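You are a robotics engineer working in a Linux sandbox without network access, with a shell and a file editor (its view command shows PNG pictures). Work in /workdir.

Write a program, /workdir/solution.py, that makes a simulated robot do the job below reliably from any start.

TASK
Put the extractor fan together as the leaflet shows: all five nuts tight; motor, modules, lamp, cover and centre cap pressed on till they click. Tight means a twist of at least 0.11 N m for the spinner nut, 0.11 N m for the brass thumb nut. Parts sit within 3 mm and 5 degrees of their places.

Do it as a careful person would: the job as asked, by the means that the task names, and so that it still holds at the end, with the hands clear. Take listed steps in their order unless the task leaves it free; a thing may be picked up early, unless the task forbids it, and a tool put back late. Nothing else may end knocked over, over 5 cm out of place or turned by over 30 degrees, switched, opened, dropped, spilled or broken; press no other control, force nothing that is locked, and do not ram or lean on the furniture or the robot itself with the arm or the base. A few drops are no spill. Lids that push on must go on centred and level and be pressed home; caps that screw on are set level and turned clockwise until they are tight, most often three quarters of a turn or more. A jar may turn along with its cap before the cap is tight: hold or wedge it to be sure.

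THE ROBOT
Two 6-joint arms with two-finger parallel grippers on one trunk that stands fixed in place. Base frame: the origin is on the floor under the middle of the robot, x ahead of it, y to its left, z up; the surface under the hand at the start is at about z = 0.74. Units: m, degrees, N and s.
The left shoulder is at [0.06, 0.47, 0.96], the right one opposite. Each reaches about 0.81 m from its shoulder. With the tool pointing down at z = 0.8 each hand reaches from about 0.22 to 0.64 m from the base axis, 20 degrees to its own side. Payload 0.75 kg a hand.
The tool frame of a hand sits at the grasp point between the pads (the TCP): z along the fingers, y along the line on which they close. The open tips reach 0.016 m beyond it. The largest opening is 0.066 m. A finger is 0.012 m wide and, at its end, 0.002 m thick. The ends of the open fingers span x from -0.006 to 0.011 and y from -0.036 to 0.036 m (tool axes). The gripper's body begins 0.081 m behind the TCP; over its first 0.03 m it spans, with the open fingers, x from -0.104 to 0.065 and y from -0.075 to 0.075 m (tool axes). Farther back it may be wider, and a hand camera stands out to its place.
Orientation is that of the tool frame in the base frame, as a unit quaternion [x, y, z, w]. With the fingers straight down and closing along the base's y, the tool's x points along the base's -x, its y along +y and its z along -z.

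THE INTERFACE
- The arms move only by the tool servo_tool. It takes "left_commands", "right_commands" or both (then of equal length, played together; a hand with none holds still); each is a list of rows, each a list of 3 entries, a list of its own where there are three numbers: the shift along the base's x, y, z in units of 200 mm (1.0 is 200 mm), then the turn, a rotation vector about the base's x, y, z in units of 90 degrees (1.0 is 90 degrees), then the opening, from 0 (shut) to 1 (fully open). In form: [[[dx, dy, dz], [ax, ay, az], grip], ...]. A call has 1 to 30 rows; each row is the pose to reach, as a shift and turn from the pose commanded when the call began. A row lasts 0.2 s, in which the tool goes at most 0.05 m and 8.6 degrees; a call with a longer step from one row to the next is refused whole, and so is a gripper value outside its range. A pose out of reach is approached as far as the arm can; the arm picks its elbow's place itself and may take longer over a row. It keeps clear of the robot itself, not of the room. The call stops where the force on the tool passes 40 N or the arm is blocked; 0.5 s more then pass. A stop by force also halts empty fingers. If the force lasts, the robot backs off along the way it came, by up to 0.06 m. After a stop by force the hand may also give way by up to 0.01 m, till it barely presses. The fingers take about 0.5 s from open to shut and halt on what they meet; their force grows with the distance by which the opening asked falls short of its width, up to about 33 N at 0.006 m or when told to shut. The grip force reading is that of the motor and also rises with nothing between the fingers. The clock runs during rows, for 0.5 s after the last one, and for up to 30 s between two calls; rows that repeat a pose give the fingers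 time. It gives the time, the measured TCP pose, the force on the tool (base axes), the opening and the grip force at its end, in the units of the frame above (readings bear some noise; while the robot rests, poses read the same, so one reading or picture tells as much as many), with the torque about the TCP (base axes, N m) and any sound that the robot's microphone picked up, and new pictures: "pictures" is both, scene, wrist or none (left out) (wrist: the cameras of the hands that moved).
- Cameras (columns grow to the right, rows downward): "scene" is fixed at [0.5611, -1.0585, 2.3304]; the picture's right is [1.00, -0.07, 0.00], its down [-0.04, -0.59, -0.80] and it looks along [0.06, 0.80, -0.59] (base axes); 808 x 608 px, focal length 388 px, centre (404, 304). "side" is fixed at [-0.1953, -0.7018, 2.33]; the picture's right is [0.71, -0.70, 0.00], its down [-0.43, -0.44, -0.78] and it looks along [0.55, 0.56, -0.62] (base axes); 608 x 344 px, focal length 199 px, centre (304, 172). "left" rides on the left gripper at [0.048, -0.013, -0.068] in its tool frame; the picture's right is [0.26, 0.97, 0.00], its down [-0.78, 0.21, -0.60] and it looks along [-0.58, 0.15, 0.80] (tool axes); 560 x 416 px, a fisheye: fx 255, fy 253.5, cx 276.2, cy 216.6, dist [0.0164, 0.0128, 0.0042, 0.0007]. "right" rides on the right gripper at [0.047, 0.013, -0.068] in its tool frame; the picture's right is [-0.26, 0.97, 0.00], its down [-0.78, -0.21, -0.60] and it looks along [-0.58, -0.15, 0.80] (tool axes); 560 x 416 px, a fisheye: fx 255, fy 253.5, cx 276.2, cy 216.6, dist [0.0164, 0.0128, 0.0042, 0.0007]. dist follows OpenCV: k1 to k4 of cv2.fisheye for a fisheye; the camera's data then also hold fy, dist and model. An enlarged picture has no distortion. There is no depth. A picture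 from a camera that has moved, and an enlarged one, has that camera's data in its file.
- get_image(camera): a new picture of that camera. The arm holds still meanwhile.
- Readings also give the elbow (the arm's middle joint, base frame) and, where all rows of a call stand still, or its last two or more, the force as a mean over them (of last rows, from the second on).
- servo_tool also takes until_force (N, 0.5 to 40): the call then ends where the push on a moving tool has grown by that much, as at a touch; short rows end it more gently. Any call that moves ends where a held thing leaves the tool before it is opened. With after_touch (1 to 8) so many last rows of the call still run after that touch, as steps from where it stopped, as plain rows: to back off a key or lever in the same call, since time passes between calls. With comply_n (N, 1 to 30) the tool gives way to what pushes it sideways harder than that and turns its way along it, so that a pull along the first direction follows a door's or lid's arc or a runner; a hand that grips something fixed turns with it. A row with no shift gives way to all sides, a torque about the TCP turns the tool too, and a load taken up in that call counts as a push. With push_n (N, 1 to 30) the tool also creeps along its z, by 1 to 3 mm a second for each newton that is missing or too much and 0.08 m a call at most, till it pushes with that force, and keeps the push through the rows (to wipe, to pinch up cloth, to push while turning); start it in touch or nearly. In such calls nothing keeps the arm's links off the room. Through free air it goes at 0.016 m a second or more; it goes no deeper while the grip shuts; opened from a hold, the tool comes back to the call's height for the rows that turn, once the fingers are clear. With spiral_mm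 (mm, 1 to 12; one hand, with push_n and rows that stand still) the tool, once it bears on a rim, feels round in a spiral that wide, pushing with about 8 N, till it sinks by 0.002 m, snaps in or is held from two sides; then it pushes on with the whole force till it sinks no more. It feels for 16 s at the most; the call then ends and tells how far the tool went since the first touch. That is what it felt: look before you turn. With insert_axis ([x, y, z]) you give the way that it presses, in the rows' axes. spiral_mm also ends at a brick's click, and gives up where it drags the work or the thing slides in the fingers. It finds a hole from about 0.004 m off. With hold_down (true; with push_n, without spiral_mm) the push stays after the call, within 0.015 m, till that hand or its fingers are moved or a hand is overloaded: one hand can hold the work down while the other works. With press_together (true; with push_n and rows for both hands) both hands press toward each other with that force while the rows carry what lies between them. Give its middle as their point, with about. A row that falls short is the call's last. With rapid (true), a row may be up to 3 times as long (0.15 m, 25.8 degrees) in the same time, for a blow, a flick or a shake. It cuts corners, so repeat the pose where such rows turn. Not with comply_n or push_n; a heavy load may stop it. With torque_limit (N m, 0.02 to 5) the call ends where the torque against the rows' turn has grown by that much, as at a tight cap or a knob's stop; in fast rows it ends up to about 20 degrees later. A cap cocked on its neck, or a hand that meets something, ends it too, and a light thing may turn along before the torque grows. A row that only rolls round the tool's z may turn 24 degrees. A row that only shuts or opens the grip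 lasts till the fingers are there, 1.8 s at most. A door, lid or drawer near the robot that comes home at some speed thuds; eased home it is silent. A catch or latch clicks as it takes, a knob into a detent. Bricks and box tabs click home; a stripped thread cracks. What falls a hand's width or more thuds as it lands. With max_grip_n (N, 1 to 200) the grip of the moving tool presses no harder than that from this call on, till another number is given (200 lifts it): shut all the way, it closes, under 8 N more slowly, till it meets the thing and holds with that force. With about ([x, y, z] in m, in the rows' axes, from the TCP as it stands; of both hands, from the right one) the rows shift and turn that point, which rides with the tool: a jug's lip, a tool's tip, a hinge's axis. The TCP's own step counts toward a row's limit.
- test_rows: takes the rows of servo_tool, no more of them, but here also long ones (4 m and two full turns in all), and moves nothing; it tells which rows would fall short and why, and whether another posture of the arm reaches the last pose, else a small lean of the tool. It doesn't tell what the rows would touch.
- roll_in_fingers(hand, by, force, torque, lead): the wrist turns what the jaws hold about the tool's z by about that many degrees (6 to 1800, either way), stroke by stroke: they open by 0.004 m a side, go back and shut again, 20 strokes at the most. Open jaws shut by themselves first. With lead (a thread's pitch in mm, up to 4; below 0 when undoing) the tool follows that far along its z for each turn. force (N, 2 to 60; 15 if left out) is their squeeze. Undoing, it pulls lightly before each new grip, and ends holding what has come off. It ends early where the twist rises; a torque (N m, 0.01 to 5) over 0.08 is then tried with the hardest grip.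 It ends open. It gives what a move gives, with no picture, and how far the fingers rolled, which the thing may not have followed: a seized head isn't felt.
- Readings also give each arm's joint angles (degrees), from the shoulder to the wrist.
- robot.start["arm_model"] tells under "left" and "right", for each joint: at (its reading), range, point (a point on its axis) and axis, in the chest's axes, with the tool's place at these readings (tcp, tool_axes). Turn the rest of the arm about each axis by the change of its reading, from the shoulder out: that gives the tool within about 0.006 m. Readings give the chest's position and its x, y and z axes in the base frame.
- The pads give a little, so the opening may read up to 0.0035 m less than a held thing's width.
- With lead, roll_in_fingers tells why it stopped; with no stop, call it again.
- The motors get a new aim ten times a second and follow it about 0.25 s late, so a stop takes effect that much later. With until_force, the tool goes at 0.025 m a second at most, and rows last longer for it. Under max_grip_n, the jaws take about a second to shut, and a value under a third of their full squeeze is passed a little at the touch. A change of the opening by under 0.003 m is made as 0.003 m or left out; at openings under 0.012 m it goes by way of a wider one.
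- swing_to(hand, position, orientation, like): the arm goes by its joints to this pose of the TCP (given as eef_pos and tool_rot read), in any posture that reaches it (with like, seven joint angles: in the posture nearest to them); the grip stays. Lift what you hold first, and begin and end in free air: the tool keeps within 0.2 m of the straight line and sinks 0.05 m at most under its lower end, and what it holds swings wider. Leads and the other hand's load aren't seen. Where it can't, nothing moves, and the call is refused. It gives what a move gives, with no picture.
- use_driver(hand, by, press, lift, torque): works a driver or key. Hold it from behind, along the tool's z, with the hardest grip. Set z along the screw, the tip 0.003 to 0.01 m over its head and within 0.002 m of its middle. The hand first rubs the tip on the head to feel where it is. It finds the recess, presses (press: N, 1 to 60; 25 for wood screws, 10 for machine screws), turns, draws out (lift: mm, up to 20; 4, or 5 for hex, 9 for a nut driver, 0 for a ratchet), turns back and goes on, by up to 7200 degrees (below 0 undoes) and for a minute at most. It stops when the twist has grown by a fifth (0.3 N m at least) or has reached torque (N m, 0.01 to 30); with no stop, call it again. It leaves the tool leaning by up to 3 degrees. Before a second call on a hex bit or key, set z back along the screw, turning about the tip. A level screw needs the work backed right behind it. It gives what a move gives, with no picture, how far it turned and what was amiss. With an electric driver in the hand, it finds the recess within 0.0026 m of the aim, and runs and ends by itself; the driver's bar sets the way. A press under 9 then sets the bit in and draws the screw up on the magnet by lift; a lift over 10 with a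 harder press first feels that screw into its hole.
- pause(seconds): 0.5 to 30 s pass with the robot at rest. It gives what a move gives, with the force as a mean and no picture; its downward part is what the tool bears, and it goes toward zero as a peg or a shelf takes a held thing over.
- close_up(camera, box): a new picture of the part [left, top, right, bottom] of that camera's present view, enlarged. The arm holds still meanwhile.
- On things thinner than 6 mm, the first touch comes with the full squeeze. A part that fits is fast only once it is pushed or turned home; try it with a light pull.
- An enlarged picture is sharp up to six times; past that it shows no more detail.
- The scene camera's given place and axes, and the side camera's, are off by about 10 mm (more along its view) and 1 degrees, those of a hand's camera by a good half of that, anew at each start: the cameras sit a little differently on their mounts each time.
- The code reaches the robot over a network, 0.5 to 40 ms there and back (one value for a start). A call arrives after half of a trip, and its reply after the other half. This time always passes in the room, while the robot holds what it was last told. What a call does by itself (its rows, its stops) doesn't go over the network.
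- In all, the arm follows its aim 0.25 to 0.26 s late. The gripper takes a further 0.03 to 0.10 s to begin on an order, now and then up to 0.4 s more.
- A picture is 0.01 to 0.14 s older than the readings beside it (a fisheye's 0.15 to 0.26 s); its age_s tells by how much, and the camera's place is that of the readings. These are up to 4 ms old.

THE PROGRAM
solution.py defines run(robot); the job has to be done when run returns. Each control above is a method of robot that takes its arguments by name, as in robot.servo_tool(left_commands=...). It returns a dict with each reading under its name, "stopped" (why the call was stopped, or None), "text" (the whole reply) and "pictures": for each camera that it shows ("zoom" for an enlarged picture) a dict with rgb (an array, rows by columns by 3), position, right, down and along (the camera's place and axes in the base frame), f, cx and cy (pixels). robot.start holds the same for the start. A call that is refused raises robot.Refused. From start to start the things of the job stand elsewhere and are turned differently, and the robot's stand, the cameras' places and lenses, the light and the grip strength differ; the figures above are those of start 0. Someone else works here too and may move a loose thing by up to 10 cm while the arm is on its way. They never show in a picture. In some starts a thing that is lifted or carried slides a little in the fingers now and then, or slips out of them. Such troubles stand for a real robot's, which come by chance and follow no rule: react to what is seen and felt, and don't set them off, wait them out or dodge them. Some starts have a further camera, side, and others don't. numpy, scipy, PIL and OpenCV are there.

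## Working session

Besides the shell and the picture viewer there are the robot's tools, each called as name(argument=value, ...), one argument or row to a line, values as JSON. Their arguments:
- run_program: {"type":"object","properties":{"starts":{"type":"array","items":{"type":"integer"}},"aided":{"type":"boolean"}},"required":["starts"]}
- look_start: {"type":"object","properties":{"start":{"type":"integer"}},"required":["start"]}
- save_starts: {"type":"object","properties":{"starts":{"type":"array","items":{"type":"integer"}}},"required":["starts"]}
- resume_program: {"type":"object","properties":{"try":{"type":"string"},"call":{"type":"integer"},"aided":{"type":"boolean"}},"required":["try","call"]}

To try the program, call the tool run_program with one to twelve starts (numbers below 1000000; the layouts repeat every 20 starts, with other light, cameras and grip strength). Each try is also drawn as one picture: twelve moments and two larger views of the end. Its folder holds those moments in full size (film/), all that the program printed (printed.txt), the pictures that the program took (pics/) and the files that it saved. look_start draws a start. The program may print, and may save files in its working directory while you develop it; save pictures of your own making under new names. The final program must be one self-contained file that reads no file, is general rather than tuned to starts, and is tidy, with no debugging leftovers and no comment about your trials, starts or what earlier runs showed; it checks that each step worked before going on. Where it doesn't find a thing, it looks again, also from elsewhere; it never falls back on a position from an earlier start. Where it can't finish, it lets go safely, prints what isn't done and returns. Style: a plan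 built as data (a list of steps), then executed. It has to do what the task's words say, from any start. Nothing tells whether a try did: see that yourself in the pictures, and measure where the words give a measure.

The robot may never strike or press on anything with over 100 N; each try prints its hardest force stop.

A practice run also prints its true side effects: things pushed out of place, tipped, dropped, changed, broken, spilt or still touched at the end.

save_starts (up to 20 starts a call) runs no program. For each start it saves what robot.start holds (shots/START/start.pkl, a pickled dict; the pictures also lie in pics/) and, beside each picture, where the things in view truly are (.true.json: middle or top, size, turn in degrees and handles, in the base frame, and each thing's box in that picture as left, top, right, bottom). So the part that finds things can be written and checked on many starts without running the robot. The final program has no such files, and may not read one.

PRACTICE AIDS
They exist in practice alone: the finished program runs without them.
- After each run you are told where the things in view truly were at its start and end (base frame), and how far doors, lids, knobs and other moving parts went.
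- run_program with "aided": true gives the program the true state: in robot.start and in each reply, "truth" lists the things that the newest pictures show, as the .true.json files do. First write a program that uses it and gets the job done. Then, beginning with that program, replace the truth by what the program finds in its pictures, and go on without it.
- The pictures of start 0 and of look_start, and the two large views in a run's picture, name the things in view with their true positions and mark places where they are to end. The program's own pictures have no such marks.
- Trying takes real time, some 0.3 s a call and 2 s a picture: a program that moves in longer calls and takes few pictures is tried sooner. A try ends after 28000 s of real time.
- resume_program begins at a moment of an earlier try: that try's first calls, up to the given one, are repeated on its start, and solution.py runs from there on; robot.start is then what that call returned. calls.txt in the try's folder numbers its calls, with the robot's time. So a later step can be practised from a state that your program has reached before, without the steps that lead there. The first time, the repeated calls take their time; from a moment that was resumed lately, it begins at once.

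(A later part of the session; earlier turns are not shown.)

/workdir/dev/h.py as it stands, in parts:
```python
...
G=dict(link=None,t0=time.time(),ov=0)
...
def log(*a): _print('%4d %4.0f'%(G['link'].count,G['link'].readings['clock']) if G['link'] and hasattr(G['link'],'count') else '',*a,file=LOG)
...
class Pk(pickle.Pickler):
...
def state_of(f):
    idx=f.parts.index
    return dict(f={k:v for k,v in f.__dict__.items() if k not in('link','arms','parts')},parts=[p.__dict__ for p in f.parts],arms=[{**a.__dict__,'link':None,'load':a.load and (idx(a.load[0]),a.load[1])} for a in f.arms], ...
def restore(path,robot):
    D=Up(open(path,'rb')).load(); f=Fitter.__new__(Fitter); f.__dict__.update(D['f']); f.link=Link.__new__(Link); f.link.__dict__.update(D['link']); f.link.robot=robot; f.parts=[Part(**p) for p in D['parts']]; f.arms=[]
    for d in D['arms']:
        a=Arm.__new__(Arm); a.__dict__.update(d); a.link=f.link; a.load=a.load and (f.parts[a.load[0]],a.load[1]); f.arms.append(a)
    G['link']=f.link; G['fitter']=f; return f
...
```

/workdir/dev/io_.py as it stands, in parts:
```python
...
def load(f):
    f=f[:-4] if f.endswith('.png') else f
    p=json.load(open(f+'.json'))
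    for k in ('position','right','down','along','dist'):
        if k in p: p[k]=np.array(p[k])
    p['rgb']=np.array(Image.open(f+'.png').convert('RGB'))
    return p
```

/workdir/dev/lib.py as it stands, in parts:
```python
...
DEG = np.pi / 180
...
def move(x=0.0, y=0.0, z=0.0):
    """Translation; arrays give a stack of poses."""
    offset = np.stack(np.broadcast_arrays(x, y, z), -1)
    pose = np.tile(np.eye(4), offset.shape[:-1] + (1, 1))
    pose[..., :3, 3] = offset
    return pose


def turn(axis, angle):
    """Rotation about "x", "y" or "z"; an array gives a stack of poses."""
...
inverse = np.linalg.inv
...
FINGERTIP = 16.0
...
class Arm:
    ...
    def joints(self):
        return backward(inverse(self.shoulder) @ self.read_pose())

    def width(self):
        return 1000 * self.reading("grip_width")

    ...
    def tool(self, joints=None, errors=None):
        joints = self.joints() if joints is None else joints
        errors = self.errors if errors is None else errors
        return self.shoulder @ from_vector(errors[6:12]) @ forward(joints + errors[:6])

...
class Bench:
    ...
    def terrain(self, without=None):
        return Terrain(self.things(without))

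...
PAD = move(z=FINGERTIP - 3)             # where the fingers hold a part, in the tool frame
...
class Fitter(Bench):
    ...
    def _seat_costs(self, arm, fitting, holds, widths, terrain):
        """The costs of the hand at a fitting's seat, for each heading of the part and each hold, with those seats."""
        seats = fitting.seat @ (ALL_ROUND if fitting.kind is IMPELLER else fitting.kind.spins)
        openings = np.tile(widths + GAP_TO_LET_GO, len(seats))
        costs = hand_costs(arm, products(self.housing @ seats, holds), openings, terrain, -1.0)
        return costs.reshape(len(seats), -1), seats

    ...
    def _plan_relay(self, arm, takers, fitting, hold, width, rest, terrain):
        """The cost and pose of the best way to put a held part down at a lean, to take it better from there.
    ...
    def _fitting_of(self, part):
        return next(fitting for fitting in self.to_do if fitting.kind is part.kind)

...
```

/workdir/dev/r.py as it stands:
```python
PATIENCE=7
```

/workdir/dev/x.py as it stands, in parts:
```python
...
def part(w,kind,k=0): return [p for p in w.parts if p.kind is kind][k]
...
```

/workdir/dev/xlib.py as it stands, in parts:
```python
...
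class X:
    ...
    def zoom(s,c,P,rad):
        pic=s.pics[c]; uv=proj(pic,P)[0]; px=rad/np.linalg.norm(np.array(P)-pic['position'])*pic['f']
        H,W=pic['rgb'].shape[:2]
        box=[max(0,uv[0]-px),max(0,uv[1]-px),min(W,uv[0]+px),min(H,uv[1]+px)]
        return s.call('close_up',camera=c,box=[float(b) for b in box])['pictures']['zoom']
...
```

```bash
cd /workdir; cat > dev/x3.py <<'EOF'
LAST=11; PATIENCE=3
_p2=print
def print(*a):
    if not str(a[0]).startswith('done'):
        log(traceback.format_exc()); Pk(open('trouble%d.pkl'%G.get('tr',0),'wb')).dump(state_of(G['fitter']))
        for arm in G['fitter'].arms:
            if arm.load: log('LOAD',arm.name,arm.load[1],arm.width(),arm.tool(),arm.joints()/DEG)
    _p2(*a)
EOF
dev/b.sh dev/r.py dev/h.py dev/x3.py; nproc; sed -n 1,330p src/s6_bench.py; cat dev/off.py | cut -c1-220
```

```text
2
# ------------------------------------------------------------------------------------- bench

@dataclass(eq=False)
class Part:
    kind: Kind
    pose: np.ndarray = None     # where it was last seen or held
    lost: bool = True
    seat: np.ndarray = None     # its pose in the housing's frame once it has been let go there
    done: bool = False
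    mishaps: tuple = ()         # tool poses from which taking it has failed
    doubted: bool = False

    def lying(self):
        return bool(abs(lean(self.pose) - LYING) < 35 * DEG)


PART_SURE, PART_SEEN, PART_THERE = 0.56, 0.36, 0.3      # scores of a match
LAST_SEARCH = 3600.0                                    # s on the clock, after which no search is begun

# Distance, bearing, slant and roll of the views of the housing that an arm is calibrated on.
CALIBRATION_VIEWS = ((260, 0, 25, 0), (230, 50, 35, -50), (230, -50, 35, 60), (200, 0, 12, 100), (300, 0, 45, -20),
                     (220, 0, 15, -100))


class Bench:
    """The table as the robot knows it, and the looking that keeps this up to date."""

    def __init__(self, robot, kinds):
        self.link = Link(robot)
        self.arms = [Arm(self.link, name) for name in ("left", "right")]
        self.housing = None
        self.leaflet = (ROOM_FOR_LEAFLET, move(z=TABLE))
        self.boards = {}
        self.parts = [Part(kind) for kind in kinds]
        self.decoys = []        # kinds and places at which a part was believed to be, but could not be had

    def take_over_arms(self):
        for arm in self.arms:
            arm.reset_aim()

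    def holder(self, part):
        return next((arm for arm in self.arms if arm.load and arm.load[0] is part), None)

    def loose(self):
        return [part for part in self.parts if not part.lost and part.seat is None and not self.holder(part)]

    def places(self):
        """Kinds and poses of the parts that a lost one must not be confused with."""
        nuts = [part for part in self.parts if part.kind is NUT and part.seat is not None]
        return [(part.kind, part.pose) for part in self.loose()] + [(NUT, self.housing @ nut.seat) for nut in nuts]

    def front(self):
        """The x up to which the table is known to reach."""
        return min(pose[0, 3] for pose in self.boards.values()) - 170

    def footing(self):
        """The housing's pose, put flat on the table unless it clearly rests on something."""
        return self.housing if lean(self.housing) > 1.2 * DEG else on_table(self.housing)

    def assembly(self, without=None):
        """The shape of the housing with what has been put on it."""
        shape = Shape(HOUSING.spacing)
        shape.add(HOUSING, np.eye(4), edged=True)
        for part in self.parts:
            if part.seat is not None and part is not without:
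                shape.add(part.kind.shape, part.seat, edged=part.kind in (GRILLE, COVER))
        return shape

    def things(self, without=None):
        """Shapes and poses of what stands on the table, without a part, the HOUSING or the LEAFLET."""
        things = [(BOARD, on_table(pose)) for pose in self.boards.values()] + [self.leaflet] * (without is not LEAFLET)
        things += [(part.kind.shape, part.pose) for part in self.loose() if part is not without]
        if self.housing is not None and without is not HOUSING:
            things.append((self.assembly(without), self.footing()))
        return things

    def terrain(self, without=None):
        return Terrain(self.things(without))

    def high_terrain(self):
        """The terrain with room for things that may be anywhere."""
        return Terrain(self.things() + [(ROOM_FOR_PARTS, move(z=TABLE))])

    def use(self, arm):
        """Gets the other arm out of the way."""
        park(self.arms[RIGHT if arm is self.arms[LEFT] else LEFT], self.high_terrain())
        return arm

    def nearest_arm(self, point):
        return min(self.arms, key=lambda arm: length(arm.shoulder[:3, 3] - point))

    def look(self, arm, point, radius, without=None):
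        """A view in which the known things, but for one, count as blocking the sight."""
        view = arm.look(point, radius)
        view.screens += [(shape, pose) for shape, pose in self.things(without)
                         if shape not in (BOARD, ROOM_FOR_LEAFLET) and length(pose[:3, 3] - point) < radius + 260]
        if arm.load and arm.load[0] is not without:
            view.screens.append((arm.load[0].kind.shape, arm.tool() @ arm.load[1]))
        return view

    def calibrate(self, side):
        """Measures an arm's errors on its fingers and on the housing; the second arm takes on the first one's frame."""
        arm, terrain = self.use(self.arms[side]), self.high_terrain()
        fingers = {}
        for bearing, aside in ((0, 0), (25, 70), (-25, -70), (0, 0)):
            centre = np.array([440, aside, TABLE]) if self.housing is None else self.housing[:3, 3]
            go_to_view(arm, terrain, centre + [0, 0, 30], 400, bearing, 20, 0)
            for opening in (24, WIDEST):
                sight = fingers.get(opening) or sight_fingers(arm, opening, 5 if fingers else 16)
                if sight:
                    fingers[opening] = sight
                    calibrate(arm, list(fingers.values()), [])
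            arm.set_grip(WIDEST, rest=0)
            sights = self._sight_housing(arm, terrain, centre, list(fingers.values())) if fingers else []
            if len(sights) < 5:
                continue
            housing, misfits = calibrate(arm, list(fingers.values()), sights)
            if (misfits > 25).sum() > 1:
                continue
            if self.housing is not None:
                gap = inverse(self.housing) @ housing
                if length(gap[:3, 3]) < 40 and abs(heading(gap)) < 4 * DEG:
                    housing, _ = calibrate(arm, list(fingers.values()), sights, self.housing)
            self.housing = housing
            return
        raise Trouble("the housing was not seen well enough")

    @staticmethod
    def _sight_housing(arm, terrain, centre, fingers):
        """Matches the housing from several sides, calibrating along the way."""
        view = arm.look(centre + [0, 0, 30], 250)
        match = search_housing(view, HOUSING, centre, 130)
        if match.score < HOUSING_SEEN - 0.08:
            return []
        sights = [(arm.joints(), in_camera(view, match))]
        for place in CALIBRATION_VIEWS:
            housing, _ = calibrate(arm, fingers, sights)
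            go_to_view(arm, terrain, housing[:3, 3] + [0, 0, 30], *place)
            view = arm.look(housing[:3, 3] + [0, 0, 30], 135)
            match = refind_housing(view, HOUSING, housing, 25)
            if match.score < HOUSING_SEEN:
                match = search_housing(view, HOUSING, housing[:3, 3], 95)
            if match.score > HOUSING_SEEN:
                sights.append((arm.joints(), in_camera(view, match)))
        return sights

    def find_leaflet(self):
        """Finds the leaflet's stand; failing that, room is left for it all along the back of the table."""
        arm = self.use(self.arms[LEFT])
        point = np.array([700, self.housing[1, 3] + 30, TABLE + 100])
        for bearing, roll in ((-45, 45), (-60, 0), (-30, -30)):
            go_to_view(arm, self.high_terrain(), point, 440, bearing, 50, roll)
            view = arm.look(point, 320).without_print()
            match = search_flat(view, LEAFLET, point + [30, 0, 0], 190, np.arange(-20, 21, 4) * DEG)
            if match.score > 0.4:
                self.leaflet = (LEAFLET, on_table(match.pose))
                return

    def find_board(self, side):
        """Finds the board on an arm's side, and takes its mat as the camera's measure of colour."""
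        arm = self.use(self.arms[side])
        point = np.array([420, 0.8 * self.housing[1, 3] + 330 * arm.side, TABLE + BOARD_THICKNESS])
        for bearing, slant in ((0, 10), (40, 25), (-40, 25), (90, 15)):
            go_to_view(arm, self.high_terrain(), point, 400, bearing, slant)
            view = arm.look(point, 300)
            match = search_flat(view, BOARD, point, 160, around(45, np.pi))
            if match.score > 0.33:
                self.boards[side] = match.pose
                mat = apply(match.pose, lattice(spread(-120, 120, 8), spread(-120, 120, 8), [BOARD_THICKNESS]))
                arm.neutral = arm.neutral + np.median(view.sample(view.tones(), mat[view.shows(mat)]), axis=0)
                return
        raise Trouble(f"the {arm.name} board was not found")

    def find_housing(self, arm):
        """Measures the housing again from some way off, wherever it is by now."""
        self.use(arm)
        shape, centre = self.assembly(), self.housing[:3, 3] + [0, 0, 30]
        for distance, bearing, radius in ((240, 0, 150), (330, 35, 240), (330, -35, 240), (420, 0, 320)):
            go_to_view(arm, self.high_terrain(), centre, distance, bearing, 25)
            view = self.look(arm, centre, radius, without=HOUSING)
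            match = refind_housing(view, shape, self.housing, 25, (self.footing(), FLAT))
            if match.score < HOUSING_SEEN:
                match = search_housing(view, shape, centre, radius - 55)
            if match.score > HOUSING_SEEN - 0.04:
                self.housing = match.pose
                return
        raise Trouble("the housing was not found again")

    def find_parts(self):
        """Looks at one stretch of the table after another until the lost parts are found."""
        if self.link.readings["clock"] > LAST_SEARCH:
            raise Trouble("there is no time left to search")
        wanted = [part for part in self.parts if part.lost]
        xs, ys = np.arange(self.front() - 10, 670, 10.0), np.arange(-680, 681, 10.0)
        points = lattice(xs, ys, [TABLE + 15])
        interest = self._interest(points, wanted).astype(np.float32)
        ground, terrain = self.terrain(LEAFLET), self.high_terrain()
        candidates, scores, arm = [], {}, None
        for count in range(22):
            worth = cv2.GaussianBlur(interest.reshape(len(xs), len(ys)), (0, 0), 5, borderType=cv2.BORDER_CONSTANT)
            point = points[(worth.ravel() * (np.where(points[:, 1] * arm.side > 0, 1, 0.2) if arm else 1)).argmax()]
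            arm = self.use(self.nearest_arm(point))
            arm.grip = WIDEST
            variety = count * (count > 7 or len(wanted) < 3)
            go_to_view(arm, terrain, point, 280, (0, 40, -40)[variety % 3], (18, 33)[variety % 2])
            view = self.look(arm, point, 155)
            kinds = {part.kind for part in wanted if scores.get(part, 0) <= PART_SURE + 0.1}
            zone = ((max(xs[0], point[0] - 230), point[0] + 230), (point[1] - 230, point[1] + 230))
            known = self.places() + [(part.kind, part.pose) for part in wanted if scores.get(part, 0) > PART_SURE + 0.1]
            candidates += spot(view, sorted(kinds, key=lambda kind: kind.name), ground, zone, known)
            shown = view.shows(points).reshape(len(xs), len(ys)).astype(np.uint8)
            interest *= 1 - 0.9 * cv2.erode(shown, np.ones((5, 5))).ravel()
            interest *= 1 - 0.5 * np.exp(-np.square(length(points - point) / 50))
            scores = self._assign(wanted, candidates)
            if min(scores.values()) > max(PART_SURE - 0.02 * max(count - 3 - len(wanted) // 2, 0), PART_SEEN):
                break
        for part in wanted:
            part.lost = not scores[part]

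    def _interest(self, points, wanted):
        """How likely it is that a wanted part lies at each point."""
        interest = np.full(len(points), 0.01)
        for part in wanted:
            if part.pose is not None:
                interest += np.exp(-0.5 * np.square(length(points[:, :2] - part.pose[:2, 3]) / 75))
        for board in self.boards.values():
            beyond = (np.abs(apply(inverse(board), points)[:, :2]) - [135, 150]).max(1)
            interest += np.clip((75 - beyond) / 40, 0, 1) * (1 if any(part.pose is None for part in wanted) else 0.3)
        return interest

    def _assign(self, wanted, candidates):
        """Gives each wanted part the best candidate that overlaps nothing surer; returns the scores."""
        def worth(entry):
            kind, middle = entry[0], entry[0].middle(entry[1].pose)
            on_housing = (np.abs(inverse(self.housing) @ np.r_[middle, 1])[:2] < PLATE).all()
            flaws = int(on_housing) + int(middle[0] < self.front() + 10) + self._doubts(kind, middle)
            return entry[1].score * 0.75 ** flaws

        taken = self.places()
        scores = dict.fromkeys(wanted, 0.0)
        for kind, match in sorted(candidates, key=worth, reverse=True):
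            part = next((part for part in wanted if part.kind is kind and not scores[part]), None)
            apart = all(length((kind.middle(match.pose) - other.middle(pose))[:2]) > 0.85 * (kind.core + other.core)
                        for other, pose in taken)
            if part and apart and match.score >= PART_SEEN:
                scores[part], part.pose = worth((kind, match)), tidied(kind, match.pose)
                taken.append((kind, match.pose))
        return scores

    def _doubts(self, kind, point):
        return sum(other is kind and length(point - place) < 15 for other, place in self.decoys)

    def doubt(self, part):
        """Has a part looked for anew, trusting less what was taken for it; after a mishap, its neighbours too."""
        middle = part.kind.middle(part.pose)
        if part.doubted or part.mishaps:
            for other in self.loose():
                other.lost = length(other.pose[:3, 3] - middle) < 150
        part.lost = part.doubted = True
        self.decoys.append((part.kind, middle))

    def measure_loose(self, arm, part):
        """Measures a loose part from close by; it is lost if it is not there.

        A poor likeness will do once a search has found nothing better.
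        """
        kind, middle = part.kind, part.kind.middle(part.pose)
        view = self.look(arm, middle, kind.radius + 24, without=part)
        match = examine(view, kind, [part.pose[None]] + resting_poses(kind, middle, self.terrain(part)), 15, part.pose)
        if match.score < max(PART_THERE, (0.48 if kind is NUT else PART_SEEN) - 0.07 * self._doubts(kind, middle)):
            self.doubt(part)
        else:
            part.pose = tidied(kind, match.pose)

    def inspect(self, part):
        """Goes to look at a loose part from close by; at a lying one from its nearer end, to tell top from bottom."""
        middle = part.kind.middle(part.pose)
        arm = self.use(self.nearest_arm(middle))
        arm.grip = WIDEST
        bearing = np.arctan2(*part.pose[1::-1, 2]) - np.arctan2(*(arm.shoulder[:3, 3] - middle)[1::-1])
        for place in [(135, wrapped(bearing, np.pi) / DEG, 50)] * part.lying() + [(160, 0, 25), (240, 0, 30)]:
            try:
                go_to_view(arm, self.terrain(), middle, *place)
            except Trouble:
                continue
            return self.measure_loose(arm, part)
        self.doubt(part)

    def measure_held(self, arm):
        """Measures the part in the fingers, and the housing under it; tells whether the housing was where expected."""
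        part, held = arm.load
        kind, tool = part.kind, arm.tool()
        view = self.look(arm, (tool @ held)[:3, 3], max(65, kind.radius + 15), without=HOUSING)
        view.screens.pop()
        poses = tool @ PAD @ turn("y", np.arange(-14, 15, 7) * DEG) @ inverse(PAD) @ held
        offsets = lattice(spread(-8, 8, 0.8), [-0.8, 0, 0.8], spread(-8, 8, 0.8)) @ tool[:3, :3].T
        found = sweep(view, kind.shape, poses, offsets, 0.8, 8, peaks=3, screened=True)
        matches = [fit([view], kind.shape, pose, 1.5, (pose, NEARBY)) for pose in [tool @ held] + found]
        match = max(matches, key=lambda match: match.score + 0.03 * (match is matches[0]))
        if kind is GRILLE:
            match = twirl(view, kind, match)
        if match.score > 0.3:
            arm.load = (part, inverse(tool) @ match.pose)
        view.screens.append((kind.shape, tool @ arm.load[1]))
        return self.measure_housing(view)

    def measure_housing(self, view, without=None, pivot=None):
        """Measures the housing close to where it was; tells whether it was there."""
        match = refind_housing(view, self.assembly(without), self.housing, 12, (self.footing(), FLAT), pivot)
        if match.score > HOUSING_THERE:
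            self.housing = match.pose
        return match.score > HOUSING_THERE

    def measure_seated(self, arm, part, reach):
        """The pose in the housing's frame of a part up to reach above its seat; None if it is not seen there."""
        kind = part.kind
        view = self.look(arm, kind.middle(self.housing @ part.seat), max(65, kind.radius + 15), without=HOUSING)
        view.screens.append((kind.shape, self.housing @ part.seat))
        if not self.measure_housing(view, part, part.seat if kind in (NUT, SPINNER) else None):
            return None
        view.screens[-1] = (self.assembly(part), self.housing)
        poses = self.housing @ part.seat @ turn("z", around(12, 72 * DEG) if kind is IMPELLER else [0])
        found = sweep(view, kind.shape, poses, disc(1, 1, np.arange(-2, reach + 2)), 1.0, 3, peaks=3, screened=True)
        match = best_of(rate(view, kind, fit([view], kind.shape, pose, 2.0, (pose, SEATED)), whole=False)
                        for pose in [poses[0]] + found)
        if kind is GRILLE:
            match = twirl(view, kind, match)
        return inverse(self.housing) @ match.pose if match.score > (0.52 if kind is GRILLE else PART_SEEN) else None


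"""offline helpers: load state and views of a run"""
import os,sys,pickle,glob
os.makedirs('/tmp/off',exist_ok=True); os.chdir('/tmp/off')
exec(open('/workdir/dev/lib.py').read()); _rate,_examine=rate,examine
exec(open('/workdir/dev/h.py').read())
print=_print; rate,examine=_rate,_examine
def view_of(run,n,f=None,without=None):
    d=pickle.load(open('/workdir/runs/%s/v_%04d.pkl'%(run,n),'rb'))
    v=View(dict(rgb=cv2.imdecode(d['png'],1),f=d['f'],cx=d['cx'],cy=d['cy']),d['pose'],[(fingers_shape(d['width']),d['tool'])],d['neutral'])
    if f: v.screens+=[(s,p) for s,p in f.things(without) if s not in (BOARD,ROOM_FOR_LEAFLET)]
    return v
def st(run,i): return restore('/workdir/runs/%s/state%d.pkl'%(run,i),None)
def draw(v,items):
    im=v.rgb.copy()
    for shape,pose in items:
        for p in v.edges(shape,pose)[1]: cv2.circle(im,tuple(int(c) for c in np.rint(p*16)),10,(255,0,255),-1,cv2.LINE_AA,4)
    return im
def crop(v,im,point,r):
    c=v.project(np.array([point]))[0]; h=r*v.scale(np.array(point)); return cv2.getRectSubPix(im,(int(2*h),int(2*h)),tuple(float(x) for x in c))
def sheet(ims,cols,size,out='/workdir/pics/a.png'):
    ims=[cv2.resize(m,(size,size),interpolation=cv2.INTER_AREA if m.shape[0]>size else cv2.INTER_CUBIC) for m in ims]; ims+=[0*ims[0]]*(-len(ims)%cols)
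    if os.path.exists(out): os.remove(out)
    cv2.imwrite(out,np.vstack([np.hstack(ims[i:i+cols]) for i in range(0,len(ims),cols)])[...,::-1])
```

run_program(
  starts=[235,239,255],
)

```text
start 235: the program ran to its end; ended at 488 s after 296 calls; force stops 0; side effects: none; picture: runs/062_start235/film.png
truly, at the start (base frame, m): fan housing middle [0.425, -0.103, 0.779], turned 97.0 degrees; impeller middle [0.348, 0.237, 0.761], turned -85.0 degrees; fan grille middle [0.496, 0.309, 0.761], turned 132.0 degrees; fan motor middle [0.338, 0.134, 0.78], turned -88.0 degrees; spinner nut middle [0.486, 0.062, 0.758], turned -66.0 degrees; timer module middle [0.29, -0.471, 0.764], turned 78.0 degrees; humidity sensor middle [0.481, -0.356, 0.764], turned -21.0 degrees; pilot lamp middle [0.271, -0.509, 0.761], turned 4.0 degrees; terminal cover middle [0.375, -0.537, 0.767], turned 168.0 degrees; brass thumb nut middle [0.313, 0.326, 0.75], turned 179.0 degrees; brass thumb nut middle [0.56, 0.195, 0.755], turned -82.0 degrees; brass thumb nut middle [0.53, -0.289, 0.755], turned -28.0 degrees; brass thumb nut middle [0.59, -0.292, 0.746], turned 169.0 degrees; brass centre cap middle [0.446, -0.435, 0.756], turned -28.0 degrees; fan parts board middle [0.433, 0.191, 0.744], turned -85.0 degrees; fan fittings board middle [0.421, -0.418, 0.744], turned -93.0 degrees
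truly, at the end (base frame, m): fan housing middle [0.394, -0.128, 0.779], turned -28.0 degrees; impeller middle [0.366, -0.114, 0.789], turned 168.0 degrees; fan grille middle [0.496, 0.309, 0.761], turned 132.0 degrees; fan motor middle [0.368, -0.114, 0.778], turned -114.0 degrees; spinner nut middle [0.368, -0.114, 0.81], turned 12.0 degrees; timer module middle [0.29, -0.471, 0.764], turned 78.0 degrees; humidity sensor middle [0.481, -0.356, 0.764], turned -21.0 degrees; pilot lamp middle [0.271, -0.509, 0.761], turned 4.0 degrees; terminal cover middle [0.375, -0.537, 0.767], turned 168.0 degrees; brass thumb nut middle [0.312, 0.325, 0.75], turned 179.0 degrees; brass thumb nut middle [0.56, 0.195, 0.755], turned -82.0 degrees; brass thumb nut middle [0.53, -0.289, 0.755], turned -28.0 degrees; brass thumb nut middle [0.59, -0.292, 0.746], turned 169.0 degrees; brass centre cap middle [0.446, -0.435, 0.756], turned -28.0 degrees; fan fittings board middle [0.421, -0.418, 0.744], turned -93.0 degrees; fan parts board middle [0.433, 0.191, 0.744], turned -85.0 degrees
END 488.3

start 239: the program ran to its end; ended at 432 s after 288 calls; force stops 0; side effects: none; picture: runs/062_start239/film.png
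truly, at the start (base frame, m): fan housing middle [0.418, 0.013, 0.779], turned -166.0 degrees; impeller middle [0.345, 0.45, 0.761], turned 112.0 degrees; fan grille middle [0.532, 0.427, 0.761], turned -10.0 degrees; fan motor middle [0.553, 0.157, 0.775], turned 91.0 degrees; spinner nut middle [0.327, 0.27, 0.758], turned -17.0 degrees; timer module middle [0.441, -0.235, 0.764], turned -161.0 degrees; humidity sensor middle [0.475, -0.353, 0.764], turned 145.0 degrees; pilot lamp middle [0.303, -0.458, 0.761], turned -105.0 degrees; terminal cover middle [0.539, -0.44, 0.767], turned 176.0 degrees; brass thumb nut middle [0.302, 0.359, 0.755], turned -77.0 degrees; brass thumb nut middle [0.534, 0.246, 0.755], turned 81.0 degrees; brass thumb nut middle [0.3, -0.343, 0.755], turned 158.0 degrees; brass thumb nut middle [0.566, -0.248, 0.755], turned -16.0 degrees; brass centre cap middle [0.355, -0.334, 0.756], turned 88.0 degrees; fan parts board middle [0.424, 0.33, 0.744], turned -97.0 degrees; fan fittings board middle [0.427, -0.357, 0.744], turned -96.0 degrees
truly, at the end (base frame, m): fan housing middle [0.341, -0.006, 0.779], turned -85.0 degrees; impeller middle [0.339, 0.026, 0.789], turned 63.0 degrees; fan grille middle [0.532, 0.427, 0.761], turned -10.0 degrees; fan motor middle [0.338, 0.024, 0.778], turned -25.0 degrees; spinner nut middle [0.338, 0.024, 0.81], turned -129.0 degrees; timer module middle [0.441, -0.235, 0.764], turned -161.0 degrees; humidity sensor middle [0.475, -0.353, 0.764], turned 145.0 degrees; pilot lamp middle [0.303, -0.458, 0.761], turned -105.0 degrees; terminal cover middle [0.539, -0.44, 0.767], turned 176.0 degrees; brass thumb nut middle [0.302, 0.359, 0.755], turned -77.0 degrees; brass thumb nut middle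 [0.534, 0.246, 0.755], turned 81.0 degrees; brass thumb nut middle [0.3, -0.343, 0.755], turned 158.0 degrees; brass thumb nut middle [0.566, -0.248, 0.755], turned -16.0 degrees; brass centre cap middle [0.355, -0.334, 0.756], turned 88.0 degrees; fan fittings board middle [0.427, -0.357, 0.744], turned -96.0 degrees; fan parts board middle [0.424, 0.33, 0.744], turned -97.0 degrees
END 432.1

start 255: the program ran to its end; ended at 453 s after 284 calls; force stops 0; side effects: none; picture: runs/062_start255/film.png
truly, at the start (base frame, m): fan housing middle [0.425, -0.103, 0.779], turned 97.0 degrees; impeller middle [0.348, 0.237, 0.761], turned -85.0 degrees; fan grille middle [0.496, 0.309, 0.761], turned 132.0 degrees; fan motor middle [0.338, 0.134, 0.78], turned -88.0 degrees; spinner nut middle [0.486, 0.062, 0.758], turned -66.0 degrees; timer module middle [0.29, -0.471, 0.764], turned 78.0 degrees; humidity sensor middle [0.481, -0.357, 0.764], turned -21.0 degrees; pilot lamp middle [0.27, -0.509, 0.761], turned 4.0 degrees; terminal cover middle [0.375, -0.537, 0.767], turned 168.0 degrees; brass thumb nut middle [0.313, 0.325, 0.75], turned 179.0 degrees; brass thumb nut middle [0.56, 0.195, 0.755], turned -82.0 degrees; brass thumb nut middle [0.53, -0.289, 0.755], turned -28.0 degrees; brass thumb nut middle [0.59, -0.292, 0.746], turned 169.0 degrees; brass centre cap middle [0.446, -0.435, 0.756], turned -28.0 degrees; fan parts board middle [0.433, 0.191, 0.744], turned -85.0 degrees; fan fittings board middle [0.421, -0.418, 0.744], turned -93.0 degrees
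truly, at the end (base frame, m): fan housing middle [0.327, -0.066, 0.779], turned -81.0 degrees; impeller middle [0.322, -0.036, 0.789], turned 106.0 degrees; fan grille middle [0.497, 0.309, 0.761], turned 132.0 degrees; fan motor middle [0.323, -0.037, 0.778], turned -170.0 degrees; spinner nut middle [0.323, -0.037, 0.81], turned -90.0 degrees; timer module middle [0.29, -0.471, 0.764], turned 78.0 degrees; humidity sensor middle [0.481, -0.357, 0.764], turned -21.0 degrees; pilot lamp middle [0.27, -0.509, 0.761], turned 4.0 degrees; terminal cover middle [0.375, -0.537, 0.767], turned 168.0 degrees; brass thumb nut middle [0.313, 0.326, 0.75], turned -179.0 degrees; brass thumb nut middle [0.56, 0.196, 0.755], turned -83.0 degrees; brass thumb nut middle [0.53, -0.289, 0.755], turned -28.0 degrees; brass thumb nut middle [0.59, -0.292, 0.746], turned 169.0 degrees; brass centre cap middle [0.446, -0.435, 0.756], turned -28.0 degrees; fan fittings board middle [0.421, -0.418, 0.744], turned -93.0 degrees; fan parts board middle [0.433, 0.192, 0.744], turned -85.0 degrees
spinner nut: the left hand has no free way; trying again
END 452.9
```

```bash
cd /workdir; sed -n '/== 10/,$p' runs/062_start255/log.txt | cut -c1-200 | head -60; grep -h "held\|grab miss" runs/062_start23*/log.txt | cut -c1-160; cat > /tmp/t1.py <<'EOF'
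exec(open('/workdir/dev/off.py').read())
f=restore('/workdir/runs/062_start255/trouble0.pkl',None)
arm=f.arms[0]; part,held=arm.load; fit_=f._fitting_of(part); T=f.terrain()
print('held',held,'tips',FINGERTIP,arm.width())
for dz in (0,-1,-2,-3,-4):
    h=move(z=dz)@held
    c,seats=f._seat_costs(arm,fit_,inverse(h)[None],np.array([arm.width()]),T)
    print(dz,h[2,3]-FINGERTIP,'seat',c.min(),[f._plan_relay(arm,f.arms,fit_,inverse(h),arm.width(),r,T)[0] for r in part.kind.rests])
for ang in (3,6,9,12,15):
  for sg in (1,-1):
    h=PAD@turn('y',sg*ang*DEG)@inverse(PAD)@held
    c,seats=f._seat_costs(arm,fit_,inverse(h)[None],np.array([arm.width()]),T)
    print('tilt',sg*ang,'seat',c.min(),[f._plan_relay(arm,f.arms,fit_,inverse(h),arm.width(),r,T)[0] for r in part.kind.rests])
EOF
time python3 /tmp/t1.py; diff -r /tmp/src_057 /tmp/src_058 | grep -c '^[<>]'
```

```text
 172  287 == 10 tighten the spinner nut (real 334 s, cpu 37)
 172  287   hold left pitch 0 lean 0 w 24.0  0.9s
 172  287 Traceback (most recent call last):
  File "solution.py", line 2279, in fit_part
    arm = None if part.seat is not None else self.holder(part) or self._fetch(fitting, part, shunned)
                                                                  ~~~~~~~~~~~^^^^^^^^^^^^^^^^^^^^^^^^
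  File "solution.py", line 2301, in _fetch
    return self._take(part)
           ~~~~~~~~~~^^^^^^
  File "solution.py", line 2033, in _take
    travel(arm, hold.tool @ move(z=-STANDOFF), self.terrain())
    ~~~~~~^^^^^^^^^^^^^^^^^^^^^^^^^^^^^^^^^^^^^^^^^^^^^^^^^^^^
  File "solution.py", line 981, in travel
    raise Trouble(f"the {arm.name} hand has no free way")
<run_path>.Trouble: the left hand has no free way

 172  287 ## spinner nut: the left hand has no free way; trying again
 174  291   hold left pitch 0 lean 0 w 24.0  1.1s
 177  303   loose spinner nut 0.56 (other way 0.31) [486.2  57.7 749.3] L0 h-0 moved [0.3 0.4 1.6]
 177  303   hold left pitch 0 lean 0 w 24.0  0.8s
 180  308    settle False [1.5 1.4 0.6] F 3.6 n 2
 181  310   grab miss [1.4 2.  0.7] w 22.9
 183  313   housing 0.59 [ 0.1  0.1 -0. ] [0. 0. 0.]
 183  313   held 0.51 [-1.   0.1 18.8] L0.3 slid [0.  0.1 0. ] [-0.1 -0.3  0. ] w 22.9
 193  322    settle False [-0.2  0.3 -2.7] F 3.3 n 9
 202  331    descend [-0.2 -0.3 -5.6] F 11.7/9.5 n 9
 202  331   inserted [0.2 0.4 5.6] L0 h0
 204  336    roll None 159 [-1.2 -0.6  4.1] F 2.6 M 0.05 w 22.9
 208  342   housing 0.55 [-1.8  0.5 -0.2] [-0.  -0.   1.9]
 210  344    centre [0.4 2.2 2.3] -> [ 0.1 -0.8 -0.1] n 2
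 213  351    roll None 159 [-3.3 -0.6  3.4] F 1.1 M 0.07 w 22.3
 217  356   housing 0.60 [-2.6  0.8  0.4] [-0.   0.1  0.6]
 219  358    centre [ 0.6  2.3 -2. ] -> [0.  0.1 1. ] n 2
 222  366    roll None 159 [-2.9  0.4  2.1] F 0.1 M 0.01 w 22.3
 226  371   housing 0.61 [-0.3  0.6 -0.3] [ 0.  -0.1 -1.5]
 228  373    centre [ 0.   1.6 -3.3] -> [ 0.8 -0.5  0.1] n 2
 231  380    roll None 159 [-4.   0.9  2.2] F 3.2 M 0.02 w 22.3
 235  384    centre [-2.1 -2.5 -2.6] -> [ 0.1  0.4 -0.6] n 2
 237  388   housing 0.60 [-3.6  2.6  0.1] [ 0.   0.  -0.4]
 239  390    centre [ 3.9  5.  -1.5] -> [ 0.2 -0.6  0.3] n 2
 242  397    roll None 160 [-3.3 -0.3  1.2] F 1.5 M 0.03 w 22.9
 246  401    centre [-0.4 -1.9 -3.2] -> [-0.4  1.2 -0.3] n 2
 248  404   housing 0.63 [-1.5 -0.7  0. ] [-0.   0.  -3.4]
 249  405    centre [ 2.6  3.1 -0. ] -> [ 0.4  0.5 -0. ] n 1
 252  411    roll None 159 [-1.2 -0.5  0.3] F 3.5 M 0.04 w 22.9
 255  414    centre [-1.3  1.4 -2.1] -> [ 0.1 -0.   0.8] n 1
 257  418   housing 0.61 [-0.2  0.9 -0.1] [-0.  -0.   0.6]
 259  420    centre [ 1.8  0.5 -0.1] -> [ 0.3  0.7 -0.4] n 2
 262  426    > servo_tool  stopped in row 15 (left hand): the torque grew by the amount asked; the commanded pose is now the measured one
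 263  426    roll the torque grew 128 [-0.3 -0.6  1.8] F -5.9 M 0.05 w 22.3
 268  432    centre [-3.3  0.9 -3.8] -> [ 0.6 -0.3  0. ] n 3
 270  435   housing 0.62 [-0.2  1.6  0. ] [0.  0.  2.1]
 276  441    centre [4.7 2.9 1.4] -> [-0.7  0.8 -0.1] n 6
 279  444    > servo_tool  stopped in row 3 (left hand): the torque grew by the amount asked; the commanded pose is now the measured one
 280  445    roll the torque grew -154 [-1.7  0.5  0.1] F 1.1 M 0.11 w 22.3
 283  448   housing 0.61 [ 0.2 -0.7  0.1] [-0.   0.  -1.8]
 283  448   seated 0.67 [-0.1 -0.  -0.2] L1 h0
 283  448 ## done: tighten the spinner nut
 284  453 ## done: clear the left hand
 284  453 ## done: clear the right hand
  85  168   grab miss [-0.2  0.2  0.3] w 3.5
  98  195   grab miss [-0.4  0.5 -0.8] w 38.8
 115  224   grab miss [-0.1  0.9  1.2] w 38.8
 117  228   held 0.53 [ 0.3 -0.2 30. ] L0.4 slid [ 0.2 -0.2  0.2] [ 0.   0.4 -0. ] w 38.8
 142  261   grab miss [ 0.6 -0.9 -0. ] w 32.9
 160  291   grab miss [ 0.1 -0.3  0.5] w 31.1
 162  295   held 0.59 [ 0.5  0.2 29.3] L1.4 slid [-0.9 -0.  -0.7] [-1.4  0.1  0.4] w 31.1
 197  336   grab miss [-0.1 -0.2 -1. ] w 22.4
 212  363   grab miss [-0.2  0.  -0.3] w 22.4
 214  368   held 0.67 [ 0.8 -0.3 20.8] L0.4 slid [-0.1 -0.3  0.9] [ 0.1 -0.4  0. ] w 22.4
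  75  144   grab miss [ 0.5  1.2 -0.6] w 2.4
  87  168   grab miss [ 1.2 -0.4 -0. ] w 39.2
 102  190   grab miss [ 0.1  0.4 -0.7] w 38.9
 104  193   held 0.53 [ 1.5 -0.1 31.2] L0.4 slid [ 0.4 -0.  -0.5] [ 0.4  0.  -0. ] w 38.9
 137  231   grab miss [-0.7  0.5  0.3] w 31.2
 139  236   held 0.64 [ 0.9  0.1 30.1] L0.4 slid [ 0.3  0.2 -0.1] [ 0.3 -0.3  0.1] w 31.2
 175  273   grab miss [-0.3 -0.5 -0.4] w 22.2
 178  283   held 0.60 [ 0.5  0.1 20.5] L0.5 slid [-0.1  0.1  0.6] [ 0.2 -0.4 -0. ] w 22.2
271Traceback (most recent call last):
  File "/tmp/t1.py", line 3, in <module>
    arm=f.arms[0]; part,held=arm.load; fit_=f._fitting_of(part); T=f.terrain()
                   ^^^^^^^^^
TypeError: cannot unpack non-iterable NoneType object

real	0m0.479s
user	0m0.575s
sys	0m0.057s
```

```bash
cd /workdir; grep -h -A3 "== 10 \|grab miss" runs/05[79]_start*/log.txt >/dev/null; for d in runs/057_start* runs/059_start*; do sed -n '/== 10/,/== 11/p' $d/log.txt | grep " held \|grab miss" | cut -c10-130 | tr '\n' '|'; echo; done; rm -f pics/a.png; python3 -c "
from PIL import Image
import glob
o=Image.new('RGB',(1520,760))
fs=sorted(glob.glob('runs/061_start248/pics/*zoom.png'),key=lambda s:int(s.split('/')[-1].split('_')[0]))
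print(len(fs)); print([f.split('/')[-1][:-9] for f in fs][95:])
"; tail -3 runs/061_start248/calls.txt; ls runs/061_start248/film
```

```text
   grab miss [-0.8  0.  -0.1] w 12.4|   held 0.74 [ 1.5 -0.1 27.7] L0.5 slid [-0.2 -0.1  0.6] [-0.  -0.5 -0. ] w 12.4|
   grab miss [ 0.6 -0.4 -0. ] w 12.5|   held 0.64 [-0.1 -0.2 28.2] L1.0 slid [-0.2 -0.2  1.2] [-0.1 -1.   0. ] w 12.8|
   grab miss [-0.6 -0.3 -0.9] w 12.6|   held 0.66 [ 0.4 -0.1 28.4] L0.9 slid [-0.7 -0.2  0.4] [-0.1 -0.9  0. ] w 12.6|
   grab miss [ 0.7 -0.4 -0.1] w 12.7|   held 0.74 [ 0.1  0.2 27.4] L1.1 slid [-0.4  0.1  0.3] [-0.4 -1.1  0. ] w 12.5|
   grab miss [ 0.3  0.  -0.3] w 12.9|   held 0.72 [ 2.1  0.5 27.4] L4.3 slid [1.  0.2 0.1] [-1.5  6.  -0.3] w 12.9|
   grab miss [-0.   0.5 -0.6] w 3.7|   grab miss [ 1.1 -0.2 -0.3] w 12.7|   held 0.65 [-0.3 -0.1 28.6] L1.5 slid [-0.6 -0.3  1.3] [-0.7 -1.3  0. ] w 12.7|
   grab miss [0.2 0.6 0.1] w 12.5|   held 0.72 [-0.1 -0.2 27.1] L1.0 slid [-0.3 -0.2  0.2] [ 0.1 -1.   0. ] w 12.5|
   grab miss [ 0.7 -0.1 -0.9] w 12.6|   grab miss [-0.3  0.8 -0.4] w 12.6|   grab miss [1.7 0.7 0.6] w 13.0|   held 0.77 [-0.4 -0.2 26.2] L1.1 slid [-0.  -0.1 -0.3] [ 0.1 -1.  -0. ] w 13.0|
   grab miss [-0.8  0.1 -0.5] w 12.7|   held 0.70 [ 2.7  0.2 28.9] L6.9 slid [ 1.6 -0.1  1.5] [-1.5 13.2 -0.3] w 12.7|
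   grab miss [-0.3 -0.3 -0.7] w 3.4|   grab miss [-0.3 -0.1 -0.3] w 3.6|   grab miss [ 0.2  0.1 -0.4] w 3.4|   grab miss [ 0.4  0.  -0.4] w 3.4|   grab miss [-1.  -0.2  0.3] w 12.4|   held 0.72 [ 1.6 -0.1 26.8] L1.0 slid [-0.2 -0.   0.1] [ 0.4 -0.9 -0. ] w 12.4|
   grab miss [-0.4 -0.9  0.5] w 12.9|   held 0.66 [ 1.4 -0.3 26.8] L0.5 slid [-0.  -0.2  0.3] [ 0.4 -0.2 -0. ] w 12.9|
   grab miss [ 0.7  0.7 -0.4] w 3.2|   grab miss [-1.2 -0.9 -0. ] w 12.6|   held 0.76 [ 1.3 -0.2 27.6] L0.6 slid [-1.  -0.2  0.6] [ 0.  -0.6  0. ] w 12.6|
   grab miss [-0.5 -1.   3. ] w 22.9|   held 0.50 [ 1.9  0.2 16.9] L0.2 slid [1.1 0.2 0.5] [0.  0.2 0. ] w 22.9|
   grab miss [ 0.6 -1.1  0.5] w 22.7|   held 0.53 [ 0.4  0.2 19.4] L0.2 slid [0.6 0.2 0.4] [-0.1  0.2  0. ] w 22.7|
   grab miss [ 1.5  0.  -0.4] w 22.9|   held 0.59 [ 0.3  0.2 20.1] L0.4 slid [0.2 0.2 0.2] [-0.4  0.  -0. ] w 22.9|
   grab miss [ 0.1 -0.6  0.1] w 23.2|   grab miss [ 0.1  0.1 -0.5] w 22.9|   held 0.56 [ 0.6 -0.1 20.8] L0.3 slid [-0.5 -0.1  0.8] [-0.  -0.3  0. ] w 22.9|
   grab miss [ 0.4 -0.3  0.6] w 22.5|   held 0.68 [ 1.2  0.1 19.3] L0.6 slid [-0.1  0.1  0.4] [-0.5 -0.4  0. ] w 22.3|
   grab miss [0.  0.4 1. ] w 22.3|   held 0.68 [ 1.3  0.  18.4] L0.6 slid [ 0.8  0.1 -0.2] [ 0.2 -0.6  0. ] w 22.3|
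   grab miss [ 0.4 -0.9  0.5] w 22.9|   held 0.64 [ 0.6  0.2 19.4] L0.4 slid [-0.3  0.1  0.4] [-0.4 -0.  -0. ] w 22.9|
   grab miss [-0.2  0.4  0.7] w 22.9|   held 0.65 [ 0.5  0.1 19.1] L0.6 slid [0.1 0.1 0.3] [-0.3 -0.5  0. ] w 22.9|
   grab miss [ 0.6  0.1 -0.4] w 22.6|   held 0.61 [ 0.7 -0.  20.6] L0.3 slid [-0.9 -0.   0.7] [ 0.1 -0.2  0. ] w 22.6|
   grab miss [-0.   0.5 -0.2] w 23.2|   grab miss [ 0.4 -0.1 -0.3] w 22.9|   held 0.60 [ 0.4  0.1 20.5] L0.1 slid [-0.3  0.   0.7] [-0.1  0.   0. ] w 22.9|
   grab miss [ 0.8  0.5 -0.2] w 22.6|   grab miss [ 0.9 -1.4 -0.5] w 22.6|   grab miss [0.3 0.3 0.5] w 22.9|   held 0.59 [ 0.1  0.  19.7] L0.5 slid [-0.5  0.1  0.7] [ 0.1 -0.5  0. ] w 22.9|   grab miss [0.5 0.5 0.8] w 3.5|
   grab miss [-1.7  0.4 -1.4] w 22.6|   grab miss [-0.   0.3 -1.1] w 22.6|   grab miss [-1.  -0.2 -0.2] w 22.6|   held 0.56 [ 1.3  0.  19.5] L0.1 slid [-0.5  0.  -0.2] [ 0.1  0.  -0. ] w 22.6|   grab miss [ 0.8  0.5 -0.3] w 3.4|
571
['249', '251', '254', '256', '258', '261', '263', '265', '268', '270', '272', '274', '276', '278', '281', '292', '294', '296', '298', '301', '303', '305', '307', '309', '311', '313', '316', '318', '320', '322', '324', '326', '329', '331', '333', '335', '337', '339', '347', '370', '378', '400', '403', '405', '424', '431', '449', '457', '464', '473', '484', '492', '503', '512', '515', '524', '544', '551', '572', '583', '602', '609', '631', '638', '657', '659', '666', '679', '687', '698', '708', '717', '727', '734', '744', '753', '757', '776', '783', '802', '812', '822', '831', '843', '853', '864', '873', '875', '883', '902', '911', '920', '928', '939', '949', '961', '971', '980', '991', '1002', '1005', '1021', '1032', '1034', '1036', '1038', '1042', '1045', '1047', '1049', '1051', '1053', '1055', '1057', '1059', '1063', '1065',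 '1067', '1069', '1071', '1073', '1075', '1077', '1079', '1081', '1083', '1085', '1088', '1091', '1100', '1102', '1104', '1106', '1108', '1110', '1112', '1114', '1116', '1118', '1120', '1122', '1124', '1126', '1128', '1130', '1132', '1135', '1137', '1139', '1141', '1143', '1145', '1147', '1149', '1153', '1155', '1157', '1159', '1161', '1163', '1165', '1167', '1169', '1171', '1173', '1175', '1177', '1179', '1181', '1184', '1186', '1188', '1190', '1192', '1194', '1196', '1198', '1207', '1209', '1211', '1213', '1215', '1217', '1219', '1221', '1223', '1225', '1229', '1232', '1234', '1236', '1238', '1240', '1242', '1244', '1246', '1248', '1250', '1252', '1254', '1256', '1266', '1268', '1270', '1272', '1274', '1276', '1278', '1280', '1282', '1284', '1287', '1291', '1293', '1295', '1297', '1299', '1301', '1303', '1305', '1307', '1309', '1311', '1313', '1315', '1317', '1327', '1329', '1331', '1333', '1335', '1337', '1339', '1342', '1344', '1346', '1348', '1352', '1354', '1356', '1358', '1360', '1362', '1364', '1366', '1368', '1370', '1372', '1374', '1376', '1386', '1388', '1390', '1392', '1394', '1396', '1399', '1401', '1403', '1405', '1407', '1409', '1413', '1415', '1417', '1419', '1421', '1423', '1425', '1427', '1429', '1431', '1433', '1435', '1437', '1439', '1443', '1445', '1447', '1449', '1451', '1453', '1455', '1457', '1459', '1461', '1464', '1466', '1468', '1470', '1472', '1474', '1476', '1478', '1480', '1482', '1484', '1486', '1488', '1497', '1499', '1501', '1503', '1505', '1507', '1509', '1511', '1513', '1515', '1517', '1521', '1523', '1525', '1527', '1529', '1531', '1534', '1536', '1538', '1540', '1542', '1544', '1546', '1548', '1558', '1560', '1569', '1571', '1581', '1583', '1592', '1594', '1596', '1598', '1600', '1602', '1604', '1606', '1608', '1610', '1613', '1615',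 '1617', '1621', '1623', '1625', '1627', '1629', '1631', '1633', '1635', '1637', '1639', '1641', '1643', '1645', '1647', '1656', '1658', '1660', '1662', '1664', '1666', '1668', '1670', '1672', '1674', '1676', '1680', '1682', '1684', '1686', '1689', '1691', '1693', '1695', '1697', '1699', '1701', '1703', '1705', '1707', '1716', '1718', '1720', '1722', '1724', '1726', '1728', '1730', '1732', '1734', '1736', '1738', '1742', '1744', '1746', '1748', '1750', '1752', '1754', '1756', '1758', '1760', '1762', '1764', '1766', '1768', '1779', '1781', '1783', '1785', '1787', '1789', '1791', '1793', '1795', '1797', '1799', '1801', '1805', '1807', '1809', '1811', '1813', '1815', '1817', '1819', '1821', '1823', '1825', '1827', '1829', '1831', '1842', '1844', '1847', '1849', '1851', '1853', '1855', '1857', '1859', '1861', '1863', '1865', '1867', '1869', '1873', '1875', '1877', '1879', '1881', '1883', '1885', '1887', '1889', '1891', '1893', '1895', '1897', '1899', '1909', '1911', '1913', '1915', '1917', '1919', '1921', '1923', '1925', '1927', '1929', '1932', '1934', '1936']
1862 3194.0 s servo_tool
1863 3195.5 s servo_tool
1864 3198.9 s servo_tool
00_0s.png
01_80s.png
02_157s.png
03_324s.png
04_505s.png
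05_865s.png
06_1064s.png
07_1455s.png
08_1796s.png
09_2457s.png
10_2870s.png
11_3199s.png
```

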